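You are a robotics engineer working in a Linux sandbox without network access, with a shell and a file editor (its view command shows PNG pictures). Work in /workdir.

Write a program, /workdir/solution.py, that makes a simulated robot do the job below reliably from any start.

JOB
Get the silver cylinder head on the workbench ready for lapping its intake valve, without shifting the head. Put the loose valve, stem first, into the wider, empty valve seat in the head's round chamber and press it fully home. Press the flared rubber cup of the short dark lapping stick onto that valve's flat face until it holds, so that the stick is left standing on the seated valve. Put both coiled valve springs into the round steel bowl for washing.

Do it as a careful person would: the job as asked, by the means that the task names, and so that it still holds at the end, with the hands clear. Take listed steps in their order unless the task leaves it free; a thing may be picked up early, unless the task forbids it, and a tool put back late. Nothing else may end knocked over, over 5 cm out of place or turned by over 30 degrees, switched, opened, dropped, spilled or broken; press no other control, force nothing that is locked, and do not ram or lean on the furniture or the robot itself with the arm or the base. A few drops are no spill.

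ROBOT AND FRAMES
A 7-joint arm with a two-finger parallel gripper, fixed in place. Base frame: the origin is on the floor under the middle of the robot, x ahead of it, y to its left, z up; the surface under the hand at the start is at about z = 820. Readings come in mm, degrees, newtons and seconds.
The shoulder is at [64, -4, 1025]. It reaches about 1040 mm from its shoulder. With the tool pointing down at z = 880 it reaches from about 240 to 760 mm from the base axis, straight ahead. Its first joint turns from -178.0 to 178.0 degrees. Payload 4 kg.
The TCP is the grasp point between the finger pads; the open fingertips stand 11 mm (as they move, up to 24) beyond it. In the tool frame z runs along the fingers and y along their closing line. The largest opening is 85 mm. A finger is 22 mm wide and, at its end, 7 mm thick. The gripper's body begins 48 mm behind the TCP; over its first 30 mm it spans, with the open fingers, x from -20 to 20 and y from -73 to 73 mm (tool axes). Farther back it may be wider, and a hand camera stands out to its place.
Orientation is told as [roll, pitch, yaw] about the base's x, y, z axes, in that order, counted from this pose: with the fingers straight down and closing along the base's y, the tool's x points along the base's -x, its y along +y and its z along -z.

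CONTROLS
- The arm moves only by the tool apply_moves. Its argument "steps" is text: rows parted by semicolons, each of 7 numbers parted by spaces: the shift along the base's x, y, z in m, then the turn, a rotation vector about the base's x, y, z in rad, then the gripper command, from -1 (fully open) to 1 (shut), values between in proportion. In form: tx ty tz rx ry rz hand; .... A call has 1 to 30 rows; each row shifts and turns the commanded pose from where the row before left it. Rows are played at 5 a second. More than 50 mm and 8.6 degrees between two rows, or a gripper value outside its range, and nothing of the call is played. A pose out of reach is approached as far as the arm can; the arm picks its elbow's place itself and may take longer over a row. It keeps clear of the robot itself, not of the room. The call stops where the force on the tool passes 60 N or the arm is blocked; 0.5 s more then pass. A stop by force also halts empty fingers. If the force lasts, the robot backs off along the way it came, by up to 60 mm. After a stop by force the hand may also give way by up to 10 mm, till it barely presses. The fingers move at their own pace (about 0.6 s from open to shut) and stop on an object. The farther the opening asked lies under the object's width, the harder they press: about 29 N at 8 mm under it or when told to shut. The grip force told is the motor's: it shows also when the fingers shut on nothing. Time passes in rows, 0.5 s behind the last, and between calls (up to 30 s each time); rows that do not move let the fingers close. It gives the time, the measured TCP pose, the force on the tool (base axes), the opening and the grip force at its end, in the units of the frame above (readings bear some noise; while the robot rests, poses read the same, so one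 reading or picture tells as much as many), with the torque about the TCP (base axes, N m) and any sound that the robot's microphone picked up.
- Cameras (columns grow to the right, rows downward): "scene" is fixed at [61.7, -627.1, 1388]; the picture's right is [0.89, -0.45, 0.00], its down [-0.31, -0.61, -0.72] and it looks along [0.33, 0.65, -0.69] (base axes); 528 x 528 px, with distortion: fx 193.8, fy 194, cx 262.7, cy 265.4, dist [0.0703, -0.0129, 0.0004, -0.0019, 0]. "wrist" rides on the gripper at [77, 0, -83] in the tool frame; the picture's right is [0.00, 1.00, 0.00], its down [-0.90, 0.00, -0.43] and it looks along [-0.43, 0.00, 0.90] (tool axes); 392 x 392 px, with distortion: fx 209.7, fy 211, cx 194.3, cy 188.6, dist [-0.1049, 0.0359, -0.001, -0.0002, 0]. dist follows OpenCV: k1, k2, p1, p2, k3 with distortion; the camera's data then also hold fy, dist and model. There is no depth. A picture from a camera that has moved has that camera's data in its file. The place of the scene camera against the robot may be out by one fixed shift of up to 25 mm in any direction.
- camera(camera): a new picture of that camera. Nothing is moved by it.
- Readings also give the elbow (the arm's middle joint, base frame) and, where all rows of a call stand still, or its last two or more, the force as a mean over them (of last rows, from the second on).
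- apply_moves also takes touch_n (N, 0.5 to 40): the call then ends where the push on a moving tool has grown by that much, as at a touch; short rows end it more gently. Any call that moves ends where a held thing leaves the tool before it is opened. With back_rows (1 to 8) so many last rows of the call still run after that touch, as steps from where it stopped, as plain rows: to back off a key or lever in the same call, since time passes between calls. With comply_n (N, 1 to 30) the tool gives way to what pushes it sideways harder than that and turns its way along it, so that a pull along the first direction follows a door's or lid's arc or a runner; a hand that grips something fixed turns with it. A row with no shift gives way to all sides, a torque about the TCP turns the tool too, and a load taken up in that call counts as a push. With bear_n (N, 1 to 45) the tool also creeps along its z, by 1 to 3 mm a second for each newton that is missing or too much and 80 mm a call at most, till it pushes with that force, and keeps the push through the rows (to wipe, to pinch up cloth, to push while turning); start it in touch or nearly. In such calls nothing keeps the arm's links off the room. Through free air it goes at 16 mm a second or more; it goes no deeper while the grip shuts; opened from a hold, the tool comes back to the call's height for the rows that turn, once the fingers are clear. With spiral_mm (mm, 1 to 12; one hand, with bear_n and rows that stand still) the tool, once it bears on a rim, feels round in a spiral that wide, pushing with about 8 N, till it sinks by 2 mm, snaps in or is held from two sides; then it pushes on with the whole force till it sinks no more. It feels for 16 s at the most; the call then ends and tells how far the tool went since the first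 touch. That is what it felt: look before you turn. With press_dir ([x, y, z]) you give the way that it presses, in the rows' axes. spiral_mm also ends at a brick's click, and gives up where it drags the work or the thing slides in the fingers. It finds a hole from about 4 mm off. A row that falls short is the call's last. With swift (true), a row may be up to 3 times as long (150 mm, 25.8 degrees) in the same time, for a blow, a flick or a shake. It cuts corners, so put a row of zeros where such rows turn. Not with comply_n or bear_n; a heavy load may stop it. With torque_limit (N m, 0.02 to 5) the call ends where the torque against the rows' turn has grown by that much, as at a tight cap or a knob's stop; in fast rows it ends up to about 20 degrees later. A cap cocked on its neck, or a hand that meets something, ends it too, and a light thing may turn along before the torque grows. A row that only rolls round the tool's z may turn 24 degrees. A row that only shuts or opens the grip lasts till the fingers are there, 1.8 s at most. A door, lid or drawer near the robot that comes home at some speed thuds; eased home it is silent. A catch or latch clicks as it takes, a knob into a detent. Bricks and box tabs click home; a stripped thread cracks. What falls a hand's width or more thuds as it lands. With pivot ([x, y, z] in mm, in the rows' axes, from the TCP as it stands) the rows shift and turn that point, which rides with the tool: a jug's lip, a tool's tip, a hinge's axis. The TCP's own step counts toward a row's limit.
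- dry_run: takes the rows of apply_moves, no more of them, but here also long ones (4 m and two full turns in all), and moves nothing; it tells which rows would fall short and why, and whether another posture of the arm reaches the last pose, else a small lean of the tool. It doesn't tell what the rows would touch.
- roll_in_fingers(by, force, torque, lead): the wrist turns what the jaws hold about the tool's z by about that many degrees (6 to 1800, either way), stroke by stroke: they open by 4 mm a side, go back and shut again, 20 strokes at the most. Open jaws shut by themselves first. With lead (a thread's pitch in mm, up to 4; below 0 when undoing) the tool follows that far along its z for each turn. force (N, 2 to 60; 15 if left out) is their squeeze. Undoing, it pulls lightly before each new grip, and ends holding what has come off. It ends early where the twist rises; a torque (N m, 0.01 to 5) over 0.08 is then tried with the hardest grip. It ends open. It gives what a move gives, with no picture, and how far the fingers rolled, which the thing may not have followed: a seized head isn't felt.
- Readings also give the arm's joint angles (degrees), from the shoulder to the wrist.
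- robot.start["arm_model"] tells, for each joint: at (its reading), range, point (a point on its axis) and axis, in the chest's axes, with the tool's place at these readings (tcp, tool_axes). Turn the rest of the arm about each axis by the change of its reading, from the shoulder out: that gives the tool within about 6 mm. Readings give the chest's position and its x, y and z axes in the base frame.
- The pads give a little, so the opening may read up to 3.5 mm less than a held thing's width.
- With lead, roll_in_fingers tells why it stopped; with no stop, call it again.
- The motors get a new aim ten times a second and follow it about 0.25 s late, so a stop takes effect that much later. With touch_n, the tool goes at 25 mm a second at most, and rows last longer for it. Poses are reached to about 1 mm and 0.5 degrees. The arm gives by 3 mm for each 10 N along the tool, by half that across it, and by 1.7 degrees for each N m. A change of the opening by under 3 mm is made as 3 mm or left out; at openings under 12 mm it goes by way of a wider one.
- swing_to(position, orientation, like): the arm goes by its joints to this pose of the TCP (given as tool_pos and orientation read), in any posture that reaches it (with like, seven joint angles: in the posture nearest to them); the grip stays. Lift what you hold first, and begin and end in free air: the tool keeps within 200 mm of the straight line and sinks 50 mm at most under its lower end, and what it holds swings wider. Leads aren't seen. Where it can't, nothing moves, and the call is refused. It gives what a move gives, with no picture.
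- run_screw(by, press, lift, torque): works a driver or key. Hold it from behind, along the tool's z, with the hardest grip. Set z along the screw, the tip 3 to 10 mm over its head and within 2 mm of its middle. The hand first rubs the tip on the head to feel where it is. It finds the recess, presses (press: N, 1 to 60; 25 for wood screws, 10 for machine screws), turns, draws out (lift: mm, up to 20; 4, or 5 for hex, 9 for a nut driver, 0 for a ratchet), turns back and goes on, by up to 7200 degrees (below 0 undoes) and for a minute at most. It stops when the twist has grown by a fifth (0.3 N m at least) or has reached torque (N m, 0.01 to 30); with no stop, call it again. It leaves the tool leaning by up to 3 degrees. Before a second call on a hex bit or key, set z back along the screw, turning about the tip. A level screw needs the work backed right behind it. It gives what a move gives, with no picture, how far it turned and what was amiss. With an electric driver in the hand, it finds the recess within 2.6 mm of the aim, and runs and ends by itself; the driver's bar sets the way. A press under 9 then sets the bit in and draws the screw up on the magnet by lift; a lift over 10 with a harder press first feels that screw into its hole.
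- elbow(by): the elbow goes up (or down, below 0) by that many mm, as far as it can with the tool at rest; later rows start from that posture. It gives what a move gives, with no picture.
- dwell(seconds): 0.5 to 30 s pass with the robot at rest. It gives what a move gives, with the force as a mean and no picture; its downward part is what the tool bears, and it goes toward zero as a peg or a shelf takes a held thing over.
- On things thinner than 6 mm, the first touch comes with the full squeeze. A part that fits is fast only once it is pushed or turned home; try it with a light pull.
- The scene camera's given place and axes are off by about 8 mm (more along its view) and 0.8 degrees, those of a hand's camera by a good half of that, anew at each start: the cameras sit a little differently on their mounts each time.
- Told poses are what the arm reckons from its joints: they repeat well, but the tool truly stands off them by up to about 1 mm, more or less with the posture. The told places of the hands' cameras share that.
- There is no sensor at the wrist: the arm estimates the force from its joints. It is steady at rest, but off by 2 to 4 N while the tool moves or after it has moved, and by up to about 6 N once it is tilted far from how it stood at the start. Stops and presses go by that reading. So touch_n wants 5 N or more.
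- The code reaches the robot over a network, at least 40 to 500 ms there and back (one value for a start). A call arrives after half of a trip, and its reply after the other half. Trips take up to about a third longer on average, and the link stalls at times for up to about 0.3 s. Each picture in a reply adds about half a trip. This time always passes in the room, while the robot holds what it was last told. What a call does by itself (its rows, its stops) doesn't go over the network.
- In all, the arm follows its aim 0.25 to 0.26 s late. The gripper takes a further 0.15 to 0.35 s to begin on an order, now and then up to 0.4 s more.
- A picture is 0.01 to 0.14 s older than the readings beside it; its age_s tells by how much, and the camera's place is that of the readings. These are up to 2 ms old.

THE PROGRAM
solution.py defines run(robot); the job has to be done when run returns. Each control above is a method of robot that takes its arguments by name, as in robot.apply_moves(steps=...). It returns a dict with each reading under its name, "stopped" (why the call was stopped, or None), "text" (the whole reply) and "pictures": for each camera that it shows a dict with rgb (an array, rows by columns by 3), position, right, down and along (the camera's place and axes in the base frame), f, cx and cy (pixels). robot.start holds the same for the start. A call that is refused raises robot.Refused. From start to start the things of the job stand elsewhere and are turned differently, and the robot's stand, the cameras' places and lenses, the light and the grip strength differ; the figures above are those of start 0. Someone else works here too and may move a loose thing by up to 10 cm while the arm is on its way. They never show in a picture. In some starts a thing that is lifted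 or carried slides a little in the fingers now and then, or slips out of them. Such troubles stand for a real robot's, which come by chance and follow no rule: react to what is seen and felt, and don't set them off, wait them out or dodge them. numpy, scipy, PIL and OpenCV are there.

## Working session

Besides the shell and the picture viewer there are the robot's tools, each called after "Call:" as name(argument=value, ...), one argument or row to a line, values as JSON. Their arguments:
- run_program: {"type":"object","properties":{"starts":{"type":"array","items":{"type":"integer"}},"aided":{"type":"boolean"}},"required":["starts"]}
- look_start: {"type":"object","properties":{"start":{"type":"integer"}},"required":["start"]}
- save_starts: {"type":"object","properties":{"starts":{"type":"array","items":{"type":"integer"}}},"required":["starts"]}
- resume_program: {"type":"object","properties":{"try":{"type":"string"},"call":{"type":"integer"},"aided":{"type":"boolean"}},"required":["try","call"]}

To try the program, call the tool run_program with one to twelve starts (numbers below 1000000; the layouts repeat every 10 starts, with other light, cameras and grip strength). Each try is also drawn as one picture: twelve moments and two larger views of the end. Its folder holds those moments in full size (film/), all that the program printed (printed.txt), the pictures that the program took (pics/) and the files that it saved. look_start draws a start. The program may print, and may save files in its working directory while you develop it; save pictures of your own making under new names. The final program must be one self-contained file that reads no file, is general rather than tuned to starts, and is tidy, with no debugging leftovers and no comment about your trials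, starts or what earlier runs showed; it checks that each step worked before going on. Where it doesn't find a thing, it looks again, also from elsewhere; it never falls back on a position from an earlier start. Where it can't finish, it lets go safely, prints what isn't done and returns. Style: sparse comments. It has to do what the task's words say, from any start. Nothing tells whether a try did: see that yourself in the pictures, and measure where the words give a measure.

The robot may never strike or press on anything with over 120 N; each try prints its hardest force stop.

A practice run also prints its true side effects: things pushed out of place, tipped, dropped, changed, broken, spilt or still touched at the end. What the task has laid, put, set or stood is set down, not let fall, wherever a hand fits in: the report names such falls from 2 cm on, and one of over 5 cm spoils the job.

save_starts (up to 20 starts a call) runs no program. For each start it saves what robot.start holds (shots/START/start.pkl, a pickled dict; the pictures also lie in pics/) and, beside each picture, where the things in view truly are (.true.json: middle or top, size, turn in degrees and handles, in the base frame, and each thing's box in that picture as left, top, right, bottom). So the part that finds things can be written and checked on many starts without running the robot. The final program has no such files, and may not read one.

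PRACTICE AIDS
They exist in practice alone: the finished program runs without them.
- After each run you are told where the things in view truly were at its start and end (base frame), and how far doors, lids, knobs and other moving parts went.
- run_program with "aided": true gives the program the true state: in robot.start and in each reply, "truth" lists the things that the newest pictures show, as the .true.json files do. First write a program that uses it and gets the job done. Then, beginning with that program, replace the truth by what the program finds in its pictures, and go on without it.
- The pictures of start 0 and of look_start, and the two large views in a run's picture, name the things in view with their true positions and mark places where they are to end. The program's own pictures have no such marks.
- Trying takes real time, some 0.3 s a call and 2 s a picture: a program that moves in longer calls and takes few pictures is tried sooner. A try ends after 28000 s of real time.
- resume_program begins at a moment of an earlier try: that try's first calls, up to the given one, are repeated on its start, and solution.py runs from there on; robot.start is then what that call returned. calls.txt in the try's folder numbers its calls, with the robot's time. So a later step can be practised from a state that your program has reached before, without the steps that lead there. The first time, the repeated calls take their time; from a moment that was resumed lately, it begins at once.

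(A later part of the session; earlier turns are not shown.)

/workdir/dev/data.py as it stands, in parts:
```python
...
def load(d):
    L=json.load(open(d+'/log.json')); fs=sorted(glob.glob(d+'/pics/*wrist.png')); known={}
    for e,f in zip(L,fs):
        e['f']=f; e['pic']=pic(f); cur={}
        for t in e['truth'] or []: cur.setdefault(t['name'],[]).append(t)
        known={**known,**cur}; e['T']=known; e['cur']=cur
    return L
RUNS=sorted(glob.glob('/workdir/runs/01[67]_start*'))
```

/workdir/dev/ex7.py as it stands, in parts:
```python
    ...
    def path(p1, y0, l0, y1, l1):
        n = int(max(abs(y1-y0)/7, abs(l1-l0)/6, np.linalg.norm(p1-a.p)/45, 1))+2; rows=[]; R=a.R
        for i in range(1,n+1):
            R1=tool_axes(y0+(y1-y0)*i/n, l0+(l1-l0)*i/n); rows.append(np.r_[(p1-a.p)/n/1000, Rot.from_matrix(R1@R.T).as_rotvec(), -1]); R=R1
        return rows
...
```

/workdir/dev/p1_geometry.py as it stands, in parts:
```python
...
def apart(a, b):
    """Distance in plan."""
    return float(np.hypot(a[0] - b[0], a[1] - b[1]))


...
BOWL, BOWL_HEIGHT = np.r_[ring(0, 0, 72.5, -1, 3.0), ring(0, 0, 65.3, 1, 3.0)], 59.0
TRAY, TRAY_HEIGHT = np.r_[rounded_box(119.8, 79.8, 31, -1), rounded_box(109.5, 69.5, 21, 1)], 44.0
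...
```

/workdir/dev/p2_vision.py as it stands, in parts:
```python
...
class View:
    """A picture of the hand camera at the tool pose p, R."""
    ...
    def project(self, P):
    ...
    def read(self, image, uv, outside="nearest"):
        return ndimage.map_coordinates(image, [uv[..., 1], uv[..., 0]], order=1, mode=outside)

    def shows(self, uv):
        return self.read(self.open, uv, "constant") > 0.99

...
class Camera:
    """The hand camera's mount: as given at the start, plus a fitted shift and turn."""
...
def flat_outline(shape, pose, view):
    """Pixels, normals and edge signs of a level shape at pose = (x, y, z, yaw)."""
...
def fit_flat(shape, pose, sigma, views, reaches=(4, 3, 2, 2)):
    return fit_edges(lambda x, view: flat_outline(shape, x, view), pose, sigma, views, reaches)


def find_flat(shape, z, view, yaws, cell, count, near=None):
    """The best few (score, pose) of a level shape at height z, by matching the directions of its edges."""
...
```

```bash
cd /workdir && cat dev/base.py && cat dev/dbg.py && cat dev/ex6.py
```

```text
import numpy as np
import cv2
from scipy.spatial.transform import Rotation as Rot

DOWN = np.diag([-1.0, 1.0, -1.0])
Z = np.array([0.0, 0.0, 1.0])


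def unit(v):
    v = np.asarray(v, float)
    return v / np.linalg.norm(v)


def turn(axis, deg):
    return Rot.from_rotvec(unit(axis) * np.radians(deg)).as_matrix()


def tool_axes(yaw, lean=0.0):
    """Fingers down, turned by yaw; lean > 0 swings the fingertips away from the camera's side."""
    return turn(Z, yaw) @ turn([0, 1, 0], -lean) @ DOWN


class Arm:
    def __init__(self, robot):
        self.robot = robot
        self.hand = -1.0
        self.take(robot.start)

    def take(self, r):
        self.r = r
        self.p = np.array(r["tool_pos"], float)
        self.R = Rot.from_euler("xyz", r["orientation"], degrees=True).as_matrix() @ DOWN
        return r

    def rows(self, p, R, step=45.0, ang=8.0):
        d = np.asarray(p, float) - self.p
        w = Rot.from_matrix(R @ self.R.T).as_rotvec()
        n = int(max(1, np.ceil(np.linalg.norm(d) / step), np.ceil(np.degrees(np.linalg.norm(w)) / ang)))
        return [np.r_[d / n / 1000, w / n, self.hand]] * n

    def play(self, rows, **kw):
        for i in range(0, len(rows), 30):
            r = self.take(self.robot.apply_moves(steps=";".join(" ".join("%.6f" % v for v in x) for x in rows[i:i + 30]), **kw))
            if r["stopped"]:
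                break
        return r

    def go(self, p, R=None, step=45.0, **kw):
        return self.play(self.rows(p, self.R if R is None else R, step), **kw)

    def grip(self, gap, n=4):
        self.hand = float(np.clip(1 - 2 * gap / 85.0, -1, 1))
        return self.play([np.r_[np.zeros(6), self.hand]] * n)


class Kin:
    """The arm's kinematics, from the model given at the start."""

    def __init__(self, start):
        m = start["arm_model"]
        C = np.array(start["chest axes"], float).T
        o = np.array(start["chest position"], float)
        self.q0 = np.array(m["at"], float)
        self.lo, self.hi = np.array(m["range"], float).T
        self.pts = np.array(m["point"], float) @ C.T + o
        self.axes = np.array([unit(C @ a) for a in np.array(m["axis"], float)])
        self.tcp = C @ np.array(m["tcp"], float) + o
        self.R0 = Rot.from_matrix(C @ np.array(m["tool_axes"], float).T).as_matrix()

    def fk(self, q):
        turns = Rot.from_rotvec(self.axes * np.radians(np.asarray(q) - self.q0)[:, None]).as_matrix()
        R, t, pts, axes = np.eye(3), np.zeros(3), [], []
        for T, c, a in zip(turns, self.pts, self.axes):
            pts.append(R @ c + t)
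            axes.append(R @ a)
            t = t + R @ (c - T @ c)
            R = R @ T
        return R @ self.tcp + t, R @ self.R0, np.array(pts), np.array(axes)

    def ik(self, p, R, q, rest=None, steps=60):
        """Joint angles near q for the pose, drawn toward rest; None if out of reach."""
        q = np.clip(np.array(q, float), self.lo, self.hi)
        for i in range(steps):
            pc, Rc, pts, axes = self.fk(q)
            e = np.r_[(p - pc) / 300, Rot.from_matrix(R @ Rc.T).as_rotvec()]
            if np.linalg.norm(e) < 1e-3 and (rest is None or i > 12):
                return q
            J = np.vstack([np.cross(axes, pc - pts).T / 300, axes.T])
            Ji = J.T @ np.linalg.inv(J @ J.T + 1e-3 * np.eye(6))
            dq = Ji @ e
            if rest is not None and i < 12:
                dq += (np.eye(7) - Ji @ J) @ (np.radians(rest - q) * np.array([0, 0, .5, 0, .1, 0, 0]))
            q = np.clip(q + np.degrees(dq / max(1, np.abs(dq).max() / 0.4)), self.lo, self.hi)
        return None

    def margin(self, q):
        return float(np.min(np.minimum(q - self.lo, self.hi - q)))

    def posture(self, p, R):
        """An elbow-up posture for the pose, as far from the joints' ends as can be found."""
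        az = np.degrees(np.arctan2(p[1], p[0] - 60))
        best = None
        for q5, q6 in ((0, 70), (0, -40), (90, 70), (-90, 70)):
            q = np.array([az, 40, 0, 70, q5, q6, 0.0])
            _, Rc, _, axes = self.fk(q)
            x = R[:, 0]
            q[6] = np.degrees(np.arctan2(np.cross(Rc[:, 0], x) @ axes[6], Rc[:, 0] @ x))
            s = self.ik(p, R, q, rest=q * [1, 1, 0, 1, 1, 1, 1])
            if s is not None and (best is None or self.margin(s) > self.margin(best) + 10):
                best = s
        return best


def euler(R):
    return [float(v) for v in Rot.from_matrix(R @ DOWN.T).as_euler("xyz", degrees=True)]

class Dbg:
    def __init__(s, robot, names=('intake valve',)):
        s.robot = robot; s.a = Arm(robot); s.k = None; s.names = names
        if 'arm_model' in robot.start: s.k = Kin(robot.start)
    def say(s, tag):
        r = s.a.r
        print(tag, r['t'], r['tool_pos'], r['orientation'], 'F', r['ft_force'], 'gap', r['finger_gap'], r['gripper_force'], [l[:150] for l in r['text'].split('\n') if not l.startswith(('t:','tool_pos','orient','ft_','finger','gripper_f','joint','elbow','chest'))])
    def swing(s, p, R):
        q = s.k.posture(np.array(p, float), R)
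        s.a.take(s.robot.swing_to(position=[float(v) for v in p], orientation=euler(R), like=[float(v) for v in q]))
    def pic(s):
        r = s.robot.camera(camera='wrist'); out = {}
        for t in r.get('truth') or []:
            out[t['name']] = t
            if t['name'] in s.names: print('     ', t['name'], t['centre'], t['yaw'], t['tilt'], t['foot_top_z'])
        return out
import json
def run(robot):
    d = Dbg(robot); a = d.a; k = d.k
    T = {}; log = []
    def note(r, tag):
        cur = {}
        for t in r.get('truth') or []:
            cur.setdefault(t['name'], []).append(t)
        for n, ts in cur.items():
            if n == 'valve spring':
                old = T.get(n, [])
                T[n] = ts if len(ts) == 2 or len(old) < 2 else [min(old, key=lambda o: np.linalg.norm(np.subtract(o['centre'], ts[0]['centre']))) and ts[0], max(old, key=lambda o: np.linalg.norm(np.subtract(o['centre'], ts[0]['centre'])))]
            else: T[n] = ts
        log.append(dict(tag=tag, p=a.p.tolist(), gap=a.r['finger_gap'], t=a.r['t'], truth=r.get('truth')))
    def pic(tag):
        r = robot.camera(camera='wrist'); note(r, tag)
        json.dump(log, open('log.json', 'w'))
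    def c(n, i=0): return np.array(T[n][i]['centre'])
    def azim(p): return np.degrees(np.arctan2(p[1], p[0] - 60))
    def go(p, R=None, **kw):
        r = a.go(p, R, **kw)
        if 'out of reach' in r['text'] or 'heard' in r['text'] or (r['stopped'] and ('touch_n' not in kw or 'changed' not in r['text'])): d.say('!!')
        return r
    def view(target, dist, yaw, lean, tag):
        R = tool_axes(yaw, lean)
        p = np.array(target) - R @ np.array([-0.431, 0, 0.902]) * dist - R @ np.array([77, 0, -83.0])
        go(p, R); pic(tag)
    def up(z=1030): go([a.p[0], a.p[1], max(a.p[2], z)])
    def row(x, y, z): return np.r_[x / 1000, y / 1000, z / 1000, 0, 0, 0, a.hand]
    note(robot.start, 'start')
    sc = robot.start['pictures']['scene']['position']
    first = True
    for az in (25, 0, -25, -50):
        R = tool_axes(az + 180, -15)
        p = np.array([60, 0, 1200.0]) + 580 * turn(Z, az)[:, 0] - R @ np.array([77, 0, -83.0])
        if np.linalg.norm(p + [0, 0, 200] - sc) < 280: continue
        if first: d.swing(p, R); first = False
        else: go(p, R)
        pic('survey')
    h = c('cylinder head'); hy = T['cylinder head'][0]['yaw']
    guide = h + turn(Z, hy + 180) @ [-11.2, -8.2, 0]; guide[2] = 910
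    ch = h + turn(Z, hy + 180) @ [-11.2, 5, 0]; ch[2] = 910
    az = azim(h)
    go([ch[0], ch[1], 1060], tool_axes(az + 180, -20))
    for dist, yaw, lean in ((230, 180, -25), (170, 180, -40), (170, 100, -20), (170, 260, -20), (170, 180, 0)):
        view(ch, dist, az + yaw, lean, 'head')
    up()
    # valve
    yaw = hy + 180 - 20
    v = c('intake valve'); view(v, 260, yaw + 180, -25, 'valve far'); v = c('intake valve')
    a.grip(45)
    view(v, 190, yaw + 180, -25, 'valve near'); v = c('intake valve')
    u = turn(Z, yaw) @ np.array([np.cos(np.radians(8.4)), 0, -np.sin(np.radians(8.4))])
    rim = v + [0, 0, .4] - 33 * u
    R = tool_axes(yaw + 180, -27); tcp = rim - R[:, 2] * 18.5
    go(tcp - R[:, 2] * 30, R); pic('valve pre')
    if np.linalg.norm(c('intake valve') - v) > 5:
        print('valve moved', v, T['intake valve']); tcp = tcp + c('intake valve') - v; go(tcp + [0, 0, 70], R); pic('valve pre')
    go(tcp, R, step=10); pic('valve at'); a.grip(0); pic('valve gripped')
    go(a.p + [0, 0, 40], step=20); pic('valve lifted'); up(1060); pic('valve high')
    R2 = tool_axes(az + 60, 54.6)
    def at(z): return np.array([guide[0], guide[1], z]) - R2[:, 2] * 18.5
    d.swing(at(1050), R2); pic('valve swung')
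    go(at(995), R2); pic('valve over')
    if a.r['finger_gap'] > 20:
        go(at(965), R2, step=15); pic('valve in port')
        cur = np.zeros(2); e = c('intake valve')[:2] - guide[:2]
        if np.linalg.norm(e) < 6: a.play([row(-e[0], -e[1], 0)])
        go([a.p[0], a.p[1], a.p[2] - 25], touch_n=5, step=3); pic('valve floor')
        if a.r['stopped']:
            z0 = a.p[2]
            pts = sorted([(1.2 * (i + j / 2), 1.04 * j) for i in range(-4, 5) for j in range(-4, 5)], key=lambda p: np.hypot(*p))[1:37]
            a.play([row(0, 0, -2)])
            for n, q in enumerate(pts):
                dx, dy = np.array(q) - cur; cur = np.array(q)
                a.play([row(0, 0, 4), row(0, 0, 0), row(dx, dy, 0), row(0, 0, 0), row(0, 0, -2), row(0, 0, -2), row(0, 0, 0)])
                if a.p[2] < z0 - 1.2: break
            print('pecks', n + 1, cur)
        go([a.p[0], a.p[1], at(925)[2]], touch_n=6, step=3); pic('valve in guide')
    a.grip(36); go(a.p - a.R[:, 2] * 40); pic('released'); up(1050)
    R3 = tool_axes(az + 180, 0)
    d.swing(guide + [0, 0, 140], R3); a.grip(60)
    view(ch, 170, az + 180, -25, 'seated')
    go(guide + [0, 0, 60], R3); a.grip(0); pic('press pre')
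    go(guide + [0, 0, 5], R3, touch_n=6, step=4)
    go(guide + [0, 0, 120], R3); a.grip(40); pic('pressed')
    # stick
    s = c('lapping stick') if 'lapping stick' in T else h + turn(Z, hy + 180) @ [166, -145, -12]
    sa = azim(s); R = tool_axes(sa + 180, -25); o = -R[:, 2] * 12
    view(s, 260, sa + 180, -45, 'stick far'); s = c('lapping stick')
    view(s, 190, sa + 180, -45, 'stick near'); s = c('lapping stick')
    go(s + o + [0, 0, 70], R); pic('stick pre'); s2 = c('lapping stick')
    if np.linalg.norm(s2 - s) > 5:
        print('stick moved', s, s2); s = s2; go(s + o + [0, 0, 70], R); pic('stick pre')
    go(s + o + [0, 0, 23], R, step=15); pic('stick at'); a.grip(0); pic('stick gripped')
    go(s + o + [0, 0, 60], R, step=20); pic('stick lifted')
    go(s + o + [0, 0, 135], R); pic('stick high')
    go(guide + o + [0, 0, 78], R); pic('stick over')
    go(guide + o + [0, 0, 56], R); pic('stick low')
    go(guide + o + [0, 0, 38], R, touch_n=8, step=3); pic('stick on')
    a.grip(40); go(a.p + [0, 0, 80]); pic('stick left')
    b = c('steel wash bowl')
    done = []
    for i in range(2):
        def near():
            return min((np.array(t['centre']) for t in T['valve spring']), key=lambda p: -np.linalg.norm(p - c('steel wash bowl')))
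        s = near(); sa = azim(s)
        R = tool_axes(hy + 180 + 110 + (0 if abs((hy + 290 - sa) % 360 - 180) < 90 else 180), -10); o = -R[:, 2] * 12
        up(1050); go([s[0], s[1], 1050] + o * 8, tool_axes(sa + 180, -25))
        view(s, 260, sa + 180, -45, 'spring far'); s = near()
        view(s, 190, sa + 180, -25, 'spring near'); s = near()
        go(s + o + [0, 0, 55], R); pic('spring pre'); s2 = near()
        if np.linalg.norm(s2 - s) > 5:
            print('spring moved', s, s2); s = s2; go(s + o + [0, 0, 55], R); pic('spring pre')
        go(s + o + [0, 0, 8], R, step=15); pic('spring at'); a.grip(0); pic('spring gripped')
        go(s + o + [0, 0, 90], R, step=25); pic('spring lifted')
        b = c('steel wash bowl') + R[:, 0] * [1, 1, 0] * (22 if i else -22)
        go(b + o + [0, 0, 80], R, step=30); pic('spring over')
        b = c('steel wash bowl') + R[:, 0] * [1, 1, 0] * (22 if i else -22)
        go(b + o + [0, 0, 15], R, step=20); go(b + o + [0, 0, -10], R, touch_n=5, step=3); pic('spring set')
        a.grip(36); go(a.p + [0, 0, 90]); pic('spring left')
    up(1050); view(c('steel wash bowl'), 260, azim(b) + 180, -10, 'end')
    last = {}
    for e in log:
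        for t in e['truth'] or []:
            if t['name'] in ('intake valve', 'lapping stick', 'steel wash bowl', 'cylinder head', 'steel valve tray'):
                key = (t['centre'], t['tilt'])
                if t['name'] in last and np.abs(np.subtract(last[t['name']][0], key[0])).max() > 1.5 and t['name'].split()[-1] not in e['tag']: print('moved', e['tag'], t['name'], last[t['name']], key)
                last[t['name']] = key
```

View /workdir/start0/pics/000_scene.png

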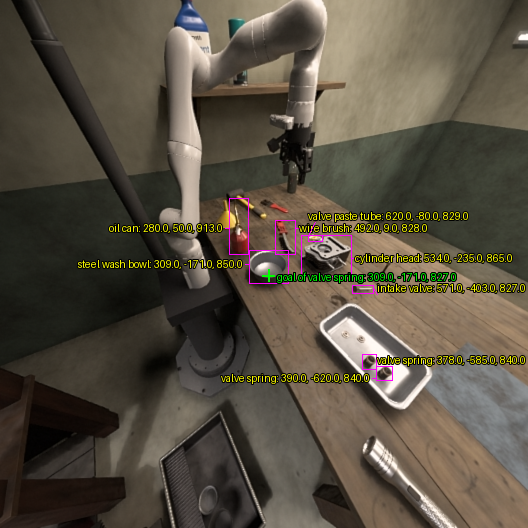

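```bash
cd /workdir && ls runs/017_start21 runs/017_start21/film | head -40 && cat dev/tags.py dev/data.py dev/off.py && cat runs/017_start21/printed.txt | cut -c1-260 | head -30; cat tmp/t2.py; cat tmp/t8.py
```

```text
runs/017_start21:
calls.txt
film
film.png
log.json
pics
printed.txt
solution.py

runs/017_start21/film:
00_0s.png
01_12s.png
02_32s.png
03_44s.png
04_59s.png
05_78s.png
06_90s.png
07_108s.png
08_123s.png
09_138s.png
10_166s.png
11_177s.png
import json,sys,glob,cv2,numpy as np
out,cols,size=sys.argv[1],int(sys.argv[2]),int(sys.argv[3]); tags=sys.argv[4].split(',')
ims=[]
for d in sys.argv[5:]:
    L=json.load(open(d+'/log.json')); fs=sorted(glob.glob(d+'/pics/*wrist.png'))
    for e,f in zip(L,fs):
        if e['tag'] in tags:
            i=cv2.resize(cv2.imread(f),(size,size),interpolation=cv2.INTER_CUBIC); cv2.putText(i,d.split('/')[-1]+' '+f[-13:-10]+' '+e['tag'],(3,14),0,0.45,(0,255,255),1); ims.append(i)
while len(ims)%cols: ims.append(np.zeros_like(ims[0]))
cv2.imwrite(out,np.vstack([np.hstack(ims[i:i+cols]) for i in range(0,len(ims),cols)]))
import json,glob,cv2,numpy as np
def pic(f):
    j=json.load(open(f[:-4]+'.json')); j['rgb']=cv2.imread(f)[...,::-1].copy(); return j
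def load(d):
    L=json.load(open(d+'/log.json')); fs=sorted(glob.glob(d+'/pics/*wrist.png')); known={}
    for e,f in zip(L,fs):
        e['f']=f; e['pic']=pic(f); cur={}
        for t in e['truth'] or []: cur.setdefault(t['name'],[]).append(t)
        known={**known,**cur}; e['T']=known; e['cur']=cur
    return L
RUNS=sorted(glob.glob('/workdir/runs/01[67]_start*'))
import sys,json,time; sys.path.insert(0,'/workdir/dev')
from v0 import *
from data import *
np.set_printoptions(precision=2,suppress=True,linewidth=200)
M=Rot.from_matrix(np.array([[0,1,0],[-0.9026,0,-0.4305],[-0.4305,0,0.9026]]).T).as_matrix()
def mk(e,fix,cls=None):
    w=e['pic']; A=Rot.from_matrix(np.array([w['right'],w['down'],w['along']]).T).as_matrix(); R=A@M.T
    v=(cls or View)(w,np.array(w['position'])-R@[77,0,-83],R,e['gap'],fix); v.raw=w['rgb']; v.tag=e['tag']; v.e=e
    return v
def head_truth(L):
    t=L[9]['T']['cylinder head'][0]; y=t['yaw']+180
    return np.r_[np.array(t['centre'])+turn(Z,y)@[-11,4.8,45],y]
def draw(v,pts=(),k=3,box=None,label=None):
    im=cv2.resize(v.raw[...,::-1].copy(),None,fx=k,fy=k,interpolation=cv2.INTER_CUBIC)
    for uv,col in pts:
        for p in np.reshape(uv,(-1,2)): cv2.circle(im,tuple(int(a) for a in np.round(((p+0.5)*k-0.5)*16)),12,col,-1,cv2.LINE_AA,4)
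    if box is not None:
        c,h=box; im=cv2.getRectSubPix(im,(2*h*k,2*h*k),tuple(float(a) for a in np.round((np.array(c)+.5)*k)+.5))
    if label: cv2.putText(im,label,(3,14),0,0.45,(0,255,255),1)
    return im
def sheet(ims,cols,out='/workdir/tmp/a.png'):
    ims=list(ims)
    while len(ims)%cols: ims.append(np.zeros_like(ims[0]))
    cv2.imwrite(out,np.vstack([np.hstack(ims[i:i+cols]) for i in range(0,len(ims),cols)]))
!! 115.3 [537.3, 265.9, 969.4] [0.1, 25.1, -157.1] F [1.2, 0.2, 3.5] gap 11.9 27.9 ['heard: snap', "stopped in row 5: the force on the tool changed by as much as was asked; the commanded pose now lies on the row's line, as far along as the tool got"]
moved released intake valve ([542.0, 269.0, 891.0], 2) ([542.0, 268.0, 867.0], 0)
import sys; sys.path.insert(0,'/workdir/dev')
from off import *
C=np.array([(29.2,-32.7,4.25),(-29.7,-32.7,4.25),(31.2,27.3,4.25),(-32.6,27.4,4.25),(74.2,-39.6,2.75),(-3.7,0.3,26.9)])
S=np.array([(62.6,-38,62.6,42),(47.7,42,47.7,-38),(51.5,-42.3,59,-42.3),(59,46.6,51.5,46.6)])
O=np.array([(-25,-47.3,74,-51.8),(74,-14,70.7,48),(62,56.5,44,56.5),(83,-46,83.4,-32)])
def shape(C,S,O): return np.vstack([ring(*c,1) for c in C]+[side(s[:2],s[2:],1) for s in S]+[side(s[:2],s[2:],-1) for s in O])
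def calib(vs,pose,sh,fix):
    def outline(x,v):
        fix[:]=x[4:10]; uv,n,s=flat_outline(sh,x[:4],v); return uv+n*(s*x[10])[:,None],n,s
    x,q,cov=fit_edges(outline,np.r_[pose,np.zeros(7)],[20,20,10,10,5,5,10,.6,.6,.6,1],vs,(8,6,4,3,2,2,2))
    fix[:]=x[4:10]; return x,q,cov
runs=[]
for run in RUNS:
    L=load(run); fix=np.zeros(6); vs=[mk(e,fix) for e in L if e['tag']=='head']; runs.append((L,fix,vs))
cal=json.load(open('tmp/cal0.json'))
for it in range(3):
    sh=shape(C,S,O); X=[]
    for (L,fix,vs),run in zip(runs,RUNS):
        t0=time.time(); T=head_truth(L); x,q,cov=calib(vs,T,sh,fix); X.append(x)
        if it in(0,2): print(run[-7:],x[:4]-T,x[4:],round(q,2),np.sqrt(np.diag(cov))[[0,2,4,6]],round(time.time()-t0,2))
    allv=[]
    for (L,fix,vs),x in zip(runs,X):
        for v in vs: v.x=x; allv.append(v)
    def wrapf(f):
        def outline(y,v):
            uv,n,s=flat_outline(f(y),v.x[:4]+[0,0,y[-1],0],v); return uv+n*(s*v.x[10])[:,None],n,s
        return outline
    for i,c in enumerate(C):
        base=ring(0,0,c[2],1)
        y,q,_=fit_edges(wrapf(lambda y:np.c_[y[:2]+base[:,2:4]*y[2],base[:,2:]]),np.r_[c,0],[2,2,2,2],allv,(2,2,2)); print('c',y,round(q,2))
        y,q,_=fit_edges(wrapf(lambda y:np.c_[y[:2]+base[:,2:4]*y[2],base[:,2:]]),np.r_[c,0],[2,2,2,1e-3],allv,(2,2,2)); C[i]=y[:3]
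    for A,sg in((S,1),(O,-1)):
        for i,s in enumerate(A):
            base=side(s[:2],s[2:],sg); t=np.linspace(0,1,len(base))[:,None]; n=base[0,2:4]
            y,q,_=fit_edges(wrapf(lambda y:np.c_[base[:,:2]+n*(y[0]*(1-t)+y[1]*t),base[:,2:]]),[0,0,0],[2,2,1e-3],allv,(2,2,2))
            A[i]=np.r_[s[:2]+n*y[0],s[2:]+n*y[1]]; print('s',A[i],round(q,2))
print(C.round(2).tolist(),S.round(2).tolist(),O.round(2).tolist())
base=ring(0,0,2.65,1)
sel=[v for (L,f,vs) in runs for v in vs[:4]]
y,q,cov=fit_edges(wrapf(lambda y:np.c_[y[:2]+base[:,2:4]*y[2],base[:,2:]]),[-0.3,-13,2.65,-32],[2,2,2,5],sel,(3,2,2,2)); print('guide',y,q,np.sqrt(np.diag(cov)))
for (L,f,vs) in runs:
    print(fit_edges(wrapf(lambda y:np.c_[y[:2]+base[:,2:4]*y[2],base[:,2:]]),y,[2,2,2,5],vs[:4],(2,2,2))[:2])
json.dump({r:x.tolist() for r,x in zip(RUNS,X)},open('tmp/cal1.json','w'))
sh=shape(C,S,O)
sheet([draw(v,[(flat_outline(sh,v.x[:4],v)[0],(0,0,255)),(flat_outline(np.c_[y[:2]+base[:,2:4]*y[2],base[:,2:]],v.x[:4]+[0,0,y[3],0],v)[0],(0,255,0))],3,((196,170),110)) for v in runs[1][2][1:4]+runs[4][2][2:5]],3)
import sys; sys.path.insert(0,'/workdir/dev')
from off import *
from multiprocessing import Pool
cv2.setNumThreads(1)
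cal=json.load(open('tmp/cal1.json'))
names={'valve':'intake valve','stick':'lapping stick','spring':'valve spring'}
def job(run):
    L=load(run); x=np.array(cal[run]); fix=x[4:10]; z=x[2]-90; out=[]
    for e in L:
        if e['tag'] not in('survey','head','valve far','valve pre','stick far','stick near','stick pre','spring far','spring pre','end','stick low'): continue
        v=mk(e,fix)
        for kind,rests in RESTS.items():
            for ri,rest in enumerate(rests):
                if ri and e['tag'] in('head',): continue
                t0=time.time(); c=find_parts(rest,v,z+(2 if kind=='spring' else 0)); dt=time.time()-t0
                tr=[t for t in e['cur'].get(names[kind],[]) if abs(t['centre'][2]-(z+rest[1]+np.sin(np.radians(rest[2]))*rest[0].length/2))<7]
                hit=[]
                for t in tr:
                    uv=v.project(np.array([np.array(t['centre'])+d for d in([0,0,30],[0,0,-10],[30,0,0],[-30,0,0],[0,30,0],[0,-30,0])]))
                    m=[p for p in c if np.linalg.norm(p.middle-t['centre'])<7]
                    if m or v.shows(uv).all(): hit.append(m[0].score if m else -1)
                fp=[p for p in c if all(np.linalg.norm(p.middle-t['centre'])>7 for t in tr)]
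                out.append(dict(run=run,f=e['f'],tag=e['tag'],kind=kind+str(ri),hit=hit,fp=[(p.score,v.project(p.middle).tolist()) for p in fp[:2]],dt=dt))
    return out
if __name__=='__main__':
    res=sum(Pool(2).map(job,RUNS),[]); json.dump(res,open('tmp/res.json','w'))
    for k in sorted({r['kind'] for r in res}):
        for tag in sorted({r['tag'] for r in res}):
            R=[r for r in res if r['kind']==k and r['tag']==tag]
            if not R: continue
            h=np.sort([s for r in R for s in r['hit']]); f=np.sort([r['fp'][0][0] for r in R if r['fp']])[::-1]
            print(k,tag,'n',len(h),'low',h[:5],'med',np.median(h).round(2) if len(h) else '','| fp',f[:4],'dt %.1f'%np.mean([r['dt'] for r in R]))
```

```bash
cd /workdir && python3 dev/tags.py tmp/a.png 6 290 'survey,head,valve far,valve pre,valve gripped,valve over,valve in guide,seated,stick far,stick pre,stick over,stick left,spring far,spring pre,spring over,end' runs/017_start21 && cat runs/017_start21/calls.txt | cut -c1-160 | head -12
```

```text
1 7.0 s swing_to
2 7.3 s camera
3 10.1 s apply_moves
4 10.3 s camera
5 12.4 s apply_moves
6 12.6 s camera
7 14.7 s apply_moves
8 14.9 s camera
9 19.7 s apply_moves
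10 21.7 s apply_moves
11 21.9 s camera
12 23.6 s apply_moves
```

View /workdir/tmp/a.png

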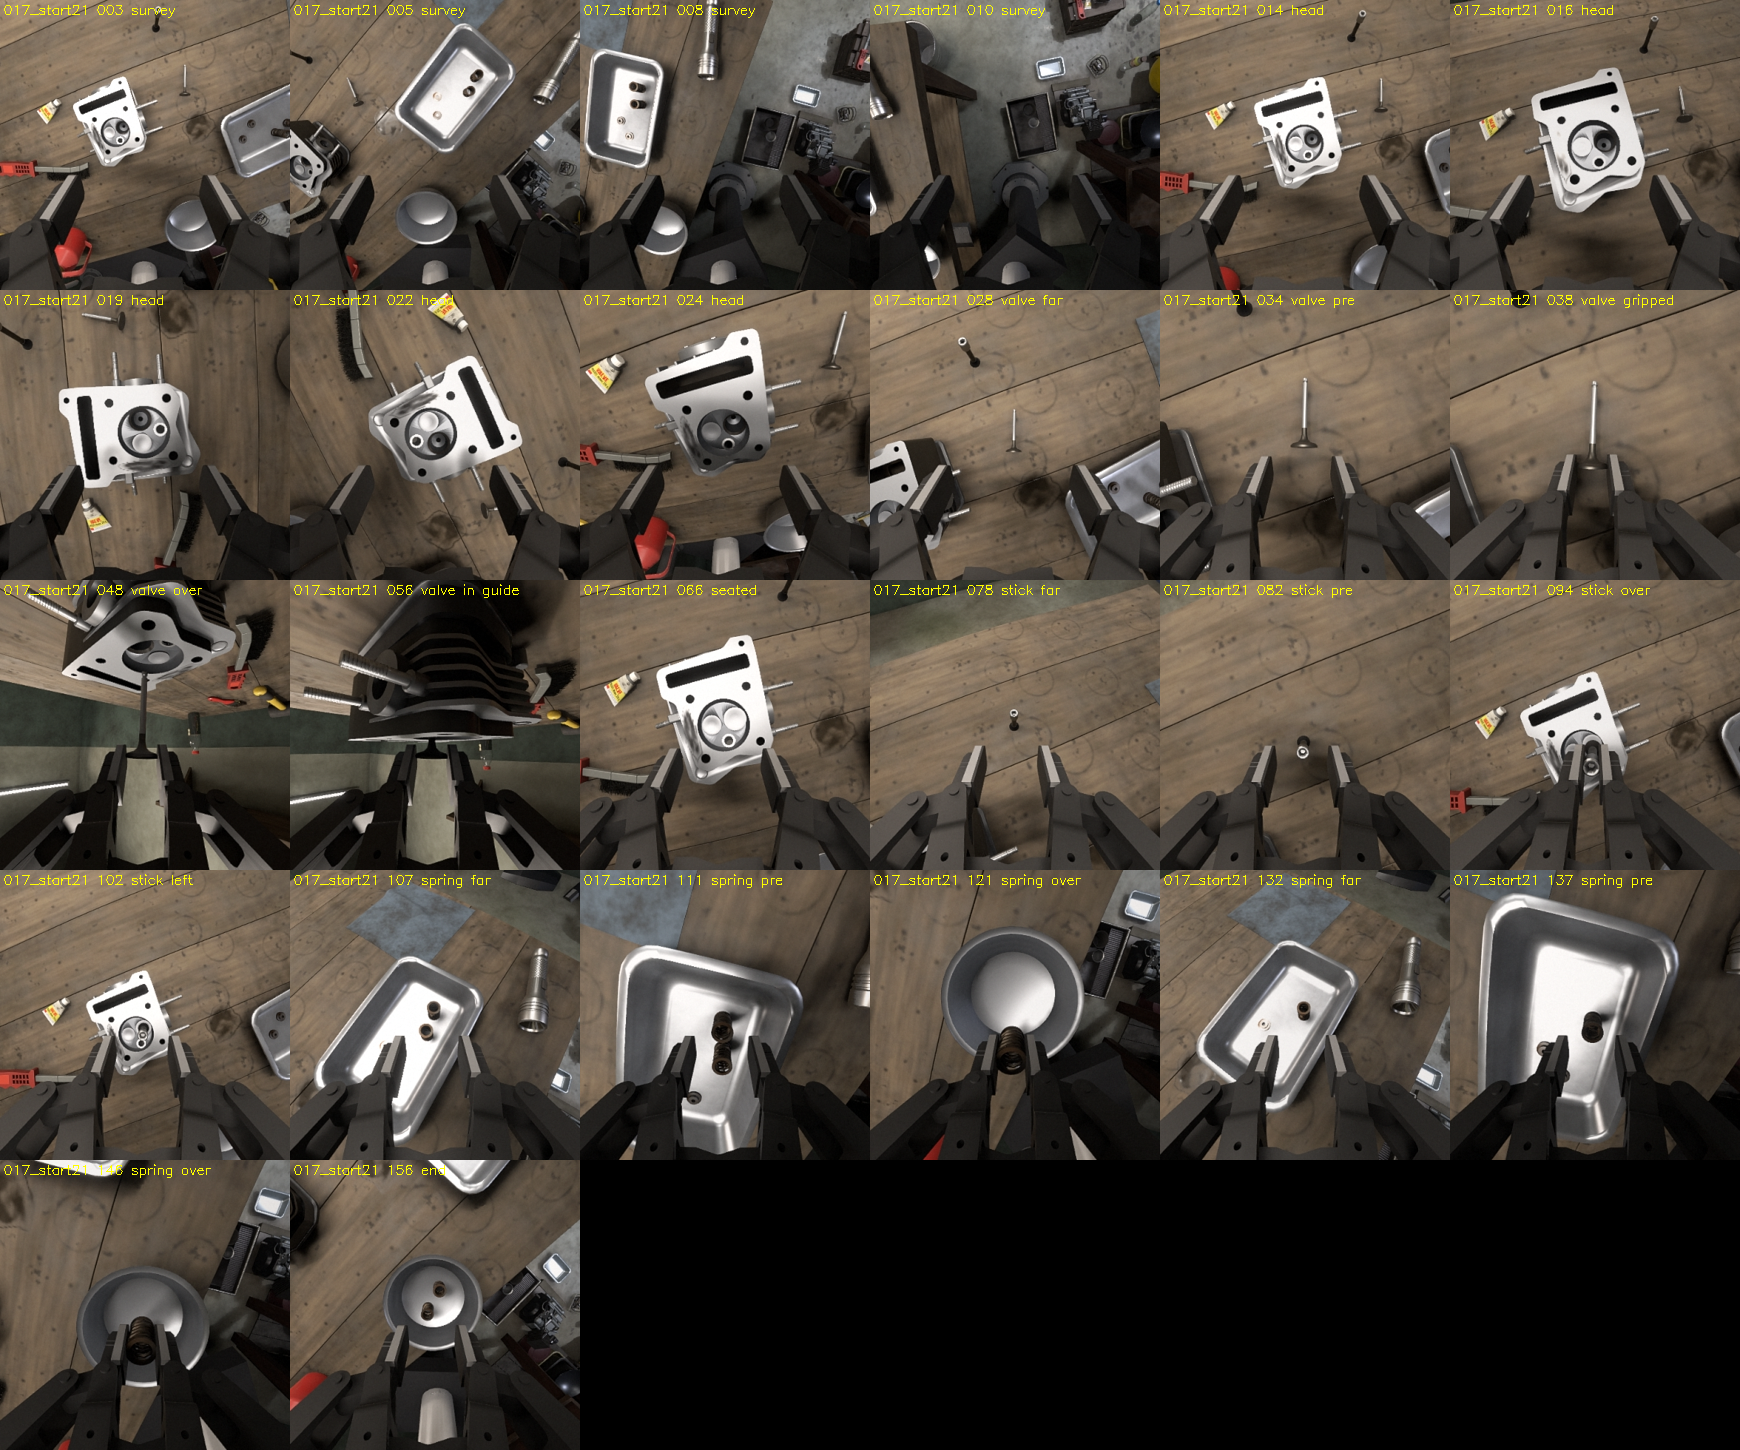

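```bash
cd /workdir && cat > dev/off2.py <<'EOF'
import sys,json,time,types; sys.path.insert(0,'/workdir/dev')
exec(open('/workdir/dev/p1_geometry.py').read()+open('/workdir/dev/p2_vision.py').read())
from data import *
np.set_printoptions(precision=2,suppress=True,linewidth=200)
M=Rot.from_matrix(np.array([[0,1,0],[-0.9026,0,-0.4305],[-0.4305,0,0.9026]]).T).as_matrix()
cal=json.load(open('/workdir/tmp/cal1.json'))
def mkcam(fix=None):
    c=Camera.__new__(Camera); c.place=np.array([77,0,-83.]); c.axes=M; c.fix=np.zeros(6) if fix is None else np.array(fix); return c
def mk(e,cam):
    w=e['pic']; A=Rot.from_matrix(np.array([w['right'],w['down'],w['along']]).T).as_matrix(); R=A@M.T
    v=View(w,np.array(w['position'])-R@[77,0,-83],R,e['gap'],cam); v.raw=w['rgb']; v.tag=e['tag']; v.e=e
    return v
def draw(v,pts=(),k=3,box=None,label=None):
    im=cv2.resize(v.raw[...,::-1].copy(),None,fx=k,fy=k,interpolation=cv2.INTER_CUBIC)
    for uv,col in pts:
        for p in np.reshape(uv,(-1,2)):
            if np.abs(p).max()<2000: cv2.circle(im,tuple(int(a) for a in np.round(((p+0.5)*k-0.5)*16)),12,col,-1,cv2.LINE_AA,4)
    if box is not None:
        c,h=box; im=cv2.getRectSubPix(im,(2*h*k,2*h*k),tuple(float(a) for a in np.round((np.array(c)+.5)*k)+.5))
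    if label: cv2.putText(im,label,(3,14),0,0.45,(0,255,255),1)
    return im
def sheet(ims,cols,out='/workdir/tmp/a.png'):
    ims=list(ims)
    while len(ims)%cols: ims.append(np.zeros_like(ims[0]))
    cv2.imwrite(out,np.vstack([np.hstack(ims[i:i+cols]) for i in range(0,len(ims),cols)]))
EOF
cat > tmp/u1.py <<'EOF'
exec(open('/workdir/dev/off2.py').read())
for run in RUNS:
    L=load(run); x=np.array(cal[run]); cam=mkcam(x[4:10]); z=x[2]-90
    vs=[mk(e,cam) for e in L if e['tag'] in('survey','head')]
    T=L[9]['T']
    for name,shape,h,yaws in (('steel wash bowl',BOWL,BOWL_HEIGHT,[0]),('steel valve tray',TRAY,TRAY_HEIGHT,range(0,180,4))):
        t0=time.time(); c=[]
        for v in vs:
            for s,p in find_flat(shape,z+h,v,yaws,2.0,2):
                q,share=fit_flat(shape,p,(10,10,0.01,5),[v]); c.append((s,share,q))
        t=np.array(T[name][0]['centre']) if name in T else np.zeros(3)
        good=[(round(s,2),round(float(sh),2),round(apart(q,t),1)) for s,sh,q in c if apart(q,t)<15]
        bad=sorted([(round(s,2),round(float(sh),2)) for s,sh,q in c if apart(q,t)>=15])[::-1]
        print(run[-7:],name[6:],'good',good,'bad',bad[:2],max([b[1] for b in bad]),'%.1fs'%(time.time()-t0))
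EOF
python3 tmp/u1.py
```

```text
_start0 wash bowl good [(0.41, 0.24, 0.9), (0.35, 0.37, 1.1), (0.2, 0.36, 3.4), (0.39, 0.22, 3.6)] bad [(0.22, 0.11), (0.22, 0.08)] 0.16 1.3s
_start0 valve tray good [(0.29, 0.58, 1.7), (0.73, 0.52, 1.4)] bad [(0.44, 0.33), (0.37, 0.16)] 0.33 4.3s
_start3 wash bowl good [(0.52, 0.42, 0.8), (0.25, 0.62, 1.1), (0.19, 0.3, 1.4)] bad [(0.26, 0.15), (0.25, 0.13)] 0.21 1.0s
_start3 valve tray good [(0.52, 0.71, 1.2), (0.78, 0.6, 1.0), (0.58, 0.69, 1.6)] bad [(0.45, 0.39), (0.38, 0.41)] 0.51 3.8s
start21 wash bowl good [(0.37, 0.54, 3.1), (0.59, 0.52, 3.5), (0.35, 0.77, 4.4), (0.26, 0.61, 6.3)] bad [(0.23, 0.09), (0.22, 0.09)] 0.14 0.9s
start21 valve tray good [(0.46, 0.7, 1.2), (0.76, 0.52, 0.8), (0.83, 0.67, 2.6)] bad [(0.44, 0.43), (0.44, 0.33)] 0.43 4.4s
start22 wash bowl good [(0.5, 0.43, 0.3), (0.39, 0.7, 1.7), (0.25, 0.39, 1.2)] bad [(0.23, 0.11), (0.22, 0.14)] 0.2 1.2s
start22 valve tray good [(0.49, 0.74, 2.3), (0.75, 0.58, 2.3), (0.81, 0.67, 2.8)] bad [(0.43, 0.37), (0.41, 0.41)] 0.46 4.6s
start24 wash bowl good [(0.27, 0.3, 2.6), (0.19, 0.48, 3.0), (0.23, 0.29, 2.6)] bad [(0.27, 0.14), (0.23, 0.09)] 0.19 1.1s
start24 valve tray good [(0.46, 0.58, 3.5), (0.74, 0.55, 0.7)] bad [(0.43, 0.35), (0.34, 0.18)] 0.35 4.6s
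start25 wash bowl good [(0.37, 0.42, 1.3), (0.57, 0.48, 2.0), (0.22, 0.41, 1.1)] bad [(0.22, 0.11), (0.22, 0.1)] 0.18 1.1s
start25 valve tray good [(0.4, 0.58, 1.5), (0.73, 0.53, 0.8)] bad [(0.43, 0.33), (0.36, 0.15)] 0.33 5.0s
start26 wash bowl good [(0.26, 0.4, 2.1), (0.48, 0.33, 3.3), (0.48, 0.46, 3.9), (0.31, 0.13, 2.5), (0.36, 0.31, 2.4)] bad [(0.21, 0.09), (0.21, 0.08)] 0.16 1.4s
start26 valve tray good [(0.37, 0.53, 4.1), (0.72, 0.49, 0.7)] bad [(0.42, 0.32), (0.36, 0.11)] 0.36 4.9s
start27 wash bowl good [(0.19, 0.42, 3.1), (0.58, 0.51, 2.4), (0.2, 0.32, 3.4)] bad [(0.25, 0.12), (0.22, 0.15)] 0.17 1.2s
start27 valve tray good [(0.32, 0.58, 2.5), (0.73, 0.53, 1.1)] bad [(0.44, 0.34), (0.36, 0.19)] 0.34 4.6s
start29 wash bowl good [(0.53, 0.39, 8.9), (0.26, 0.42, 7.5), (0.38, 0.37, 10.2)] bad [(0.25, 0.16), (0.23, 0.1)] 0.19 1.3s
start29 valve tray good [(0.49, 0.66, 4.7), (0.76, 0.52, 2.9), (0.81, 0.69, 2.0)] bad [(0.44, 0.35), (0.42, 0.44)] 0.44 4.9s
start33 wash bowl good [(0.47, 0.34, 1.3), (0.24, 0.5, 1.1), (0.19, 0.2, 2.2), (0.19, 0.29, 2.9)] bad [(0.26, 0.13), (0.24, 0.1)] 0.17 1.1s
start33 valve tray good [(0.51, 0.64, 1.6), (0.78, 0.54, 0.9), (0.62, 0.69, 1.0), (0.24, 0.6, 2.3)] bad [(0.44, 0.34), (0.37, 0.36)] 0.5 4.4s
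```

```bash
cd /workdir && cat > tmp/u2.py <<'EOF'
exec(open('/workdir/dev/off2.py').read())
ims=[]
for run in RUNS[::1]:
    L=load(run); x=np.array(cal[run]); cam=mkcam(x[4:10]); z=x[2]-90
    n=0
    for e in L:
        if e['tag'] not in('survey','end','spring over'): continue
        if 'steel wash bowl' not in e['cur']: continue
        v=mk(e,cam); t=np.array(e['cur']['steel wash bowl'][0]['centre'])
        p=np.r_[t[:2],820+59,0]; uv=flat_outline(BOWL,p,v)[0]
        if v.shows(uv).mean()<0.7: continue
        c=v.project(p[:3]); h=int(np.abs(uv-c).max()*1.25)
        im=draw(v,[(uv[::6],(0,0,255))],4,(c,h)); im=cv2.resize(im,(300,300),interpolation=cv2.INTER_AREA)
        cv2.putText(im,run[-7:]+' '+e['tag'],(3,14),0,0.45,(0,255,255),1); ims.append(im)
sheet(ims[:36],6)
EOF
python3 tmp/u2.py
```

```text
(no output)
```

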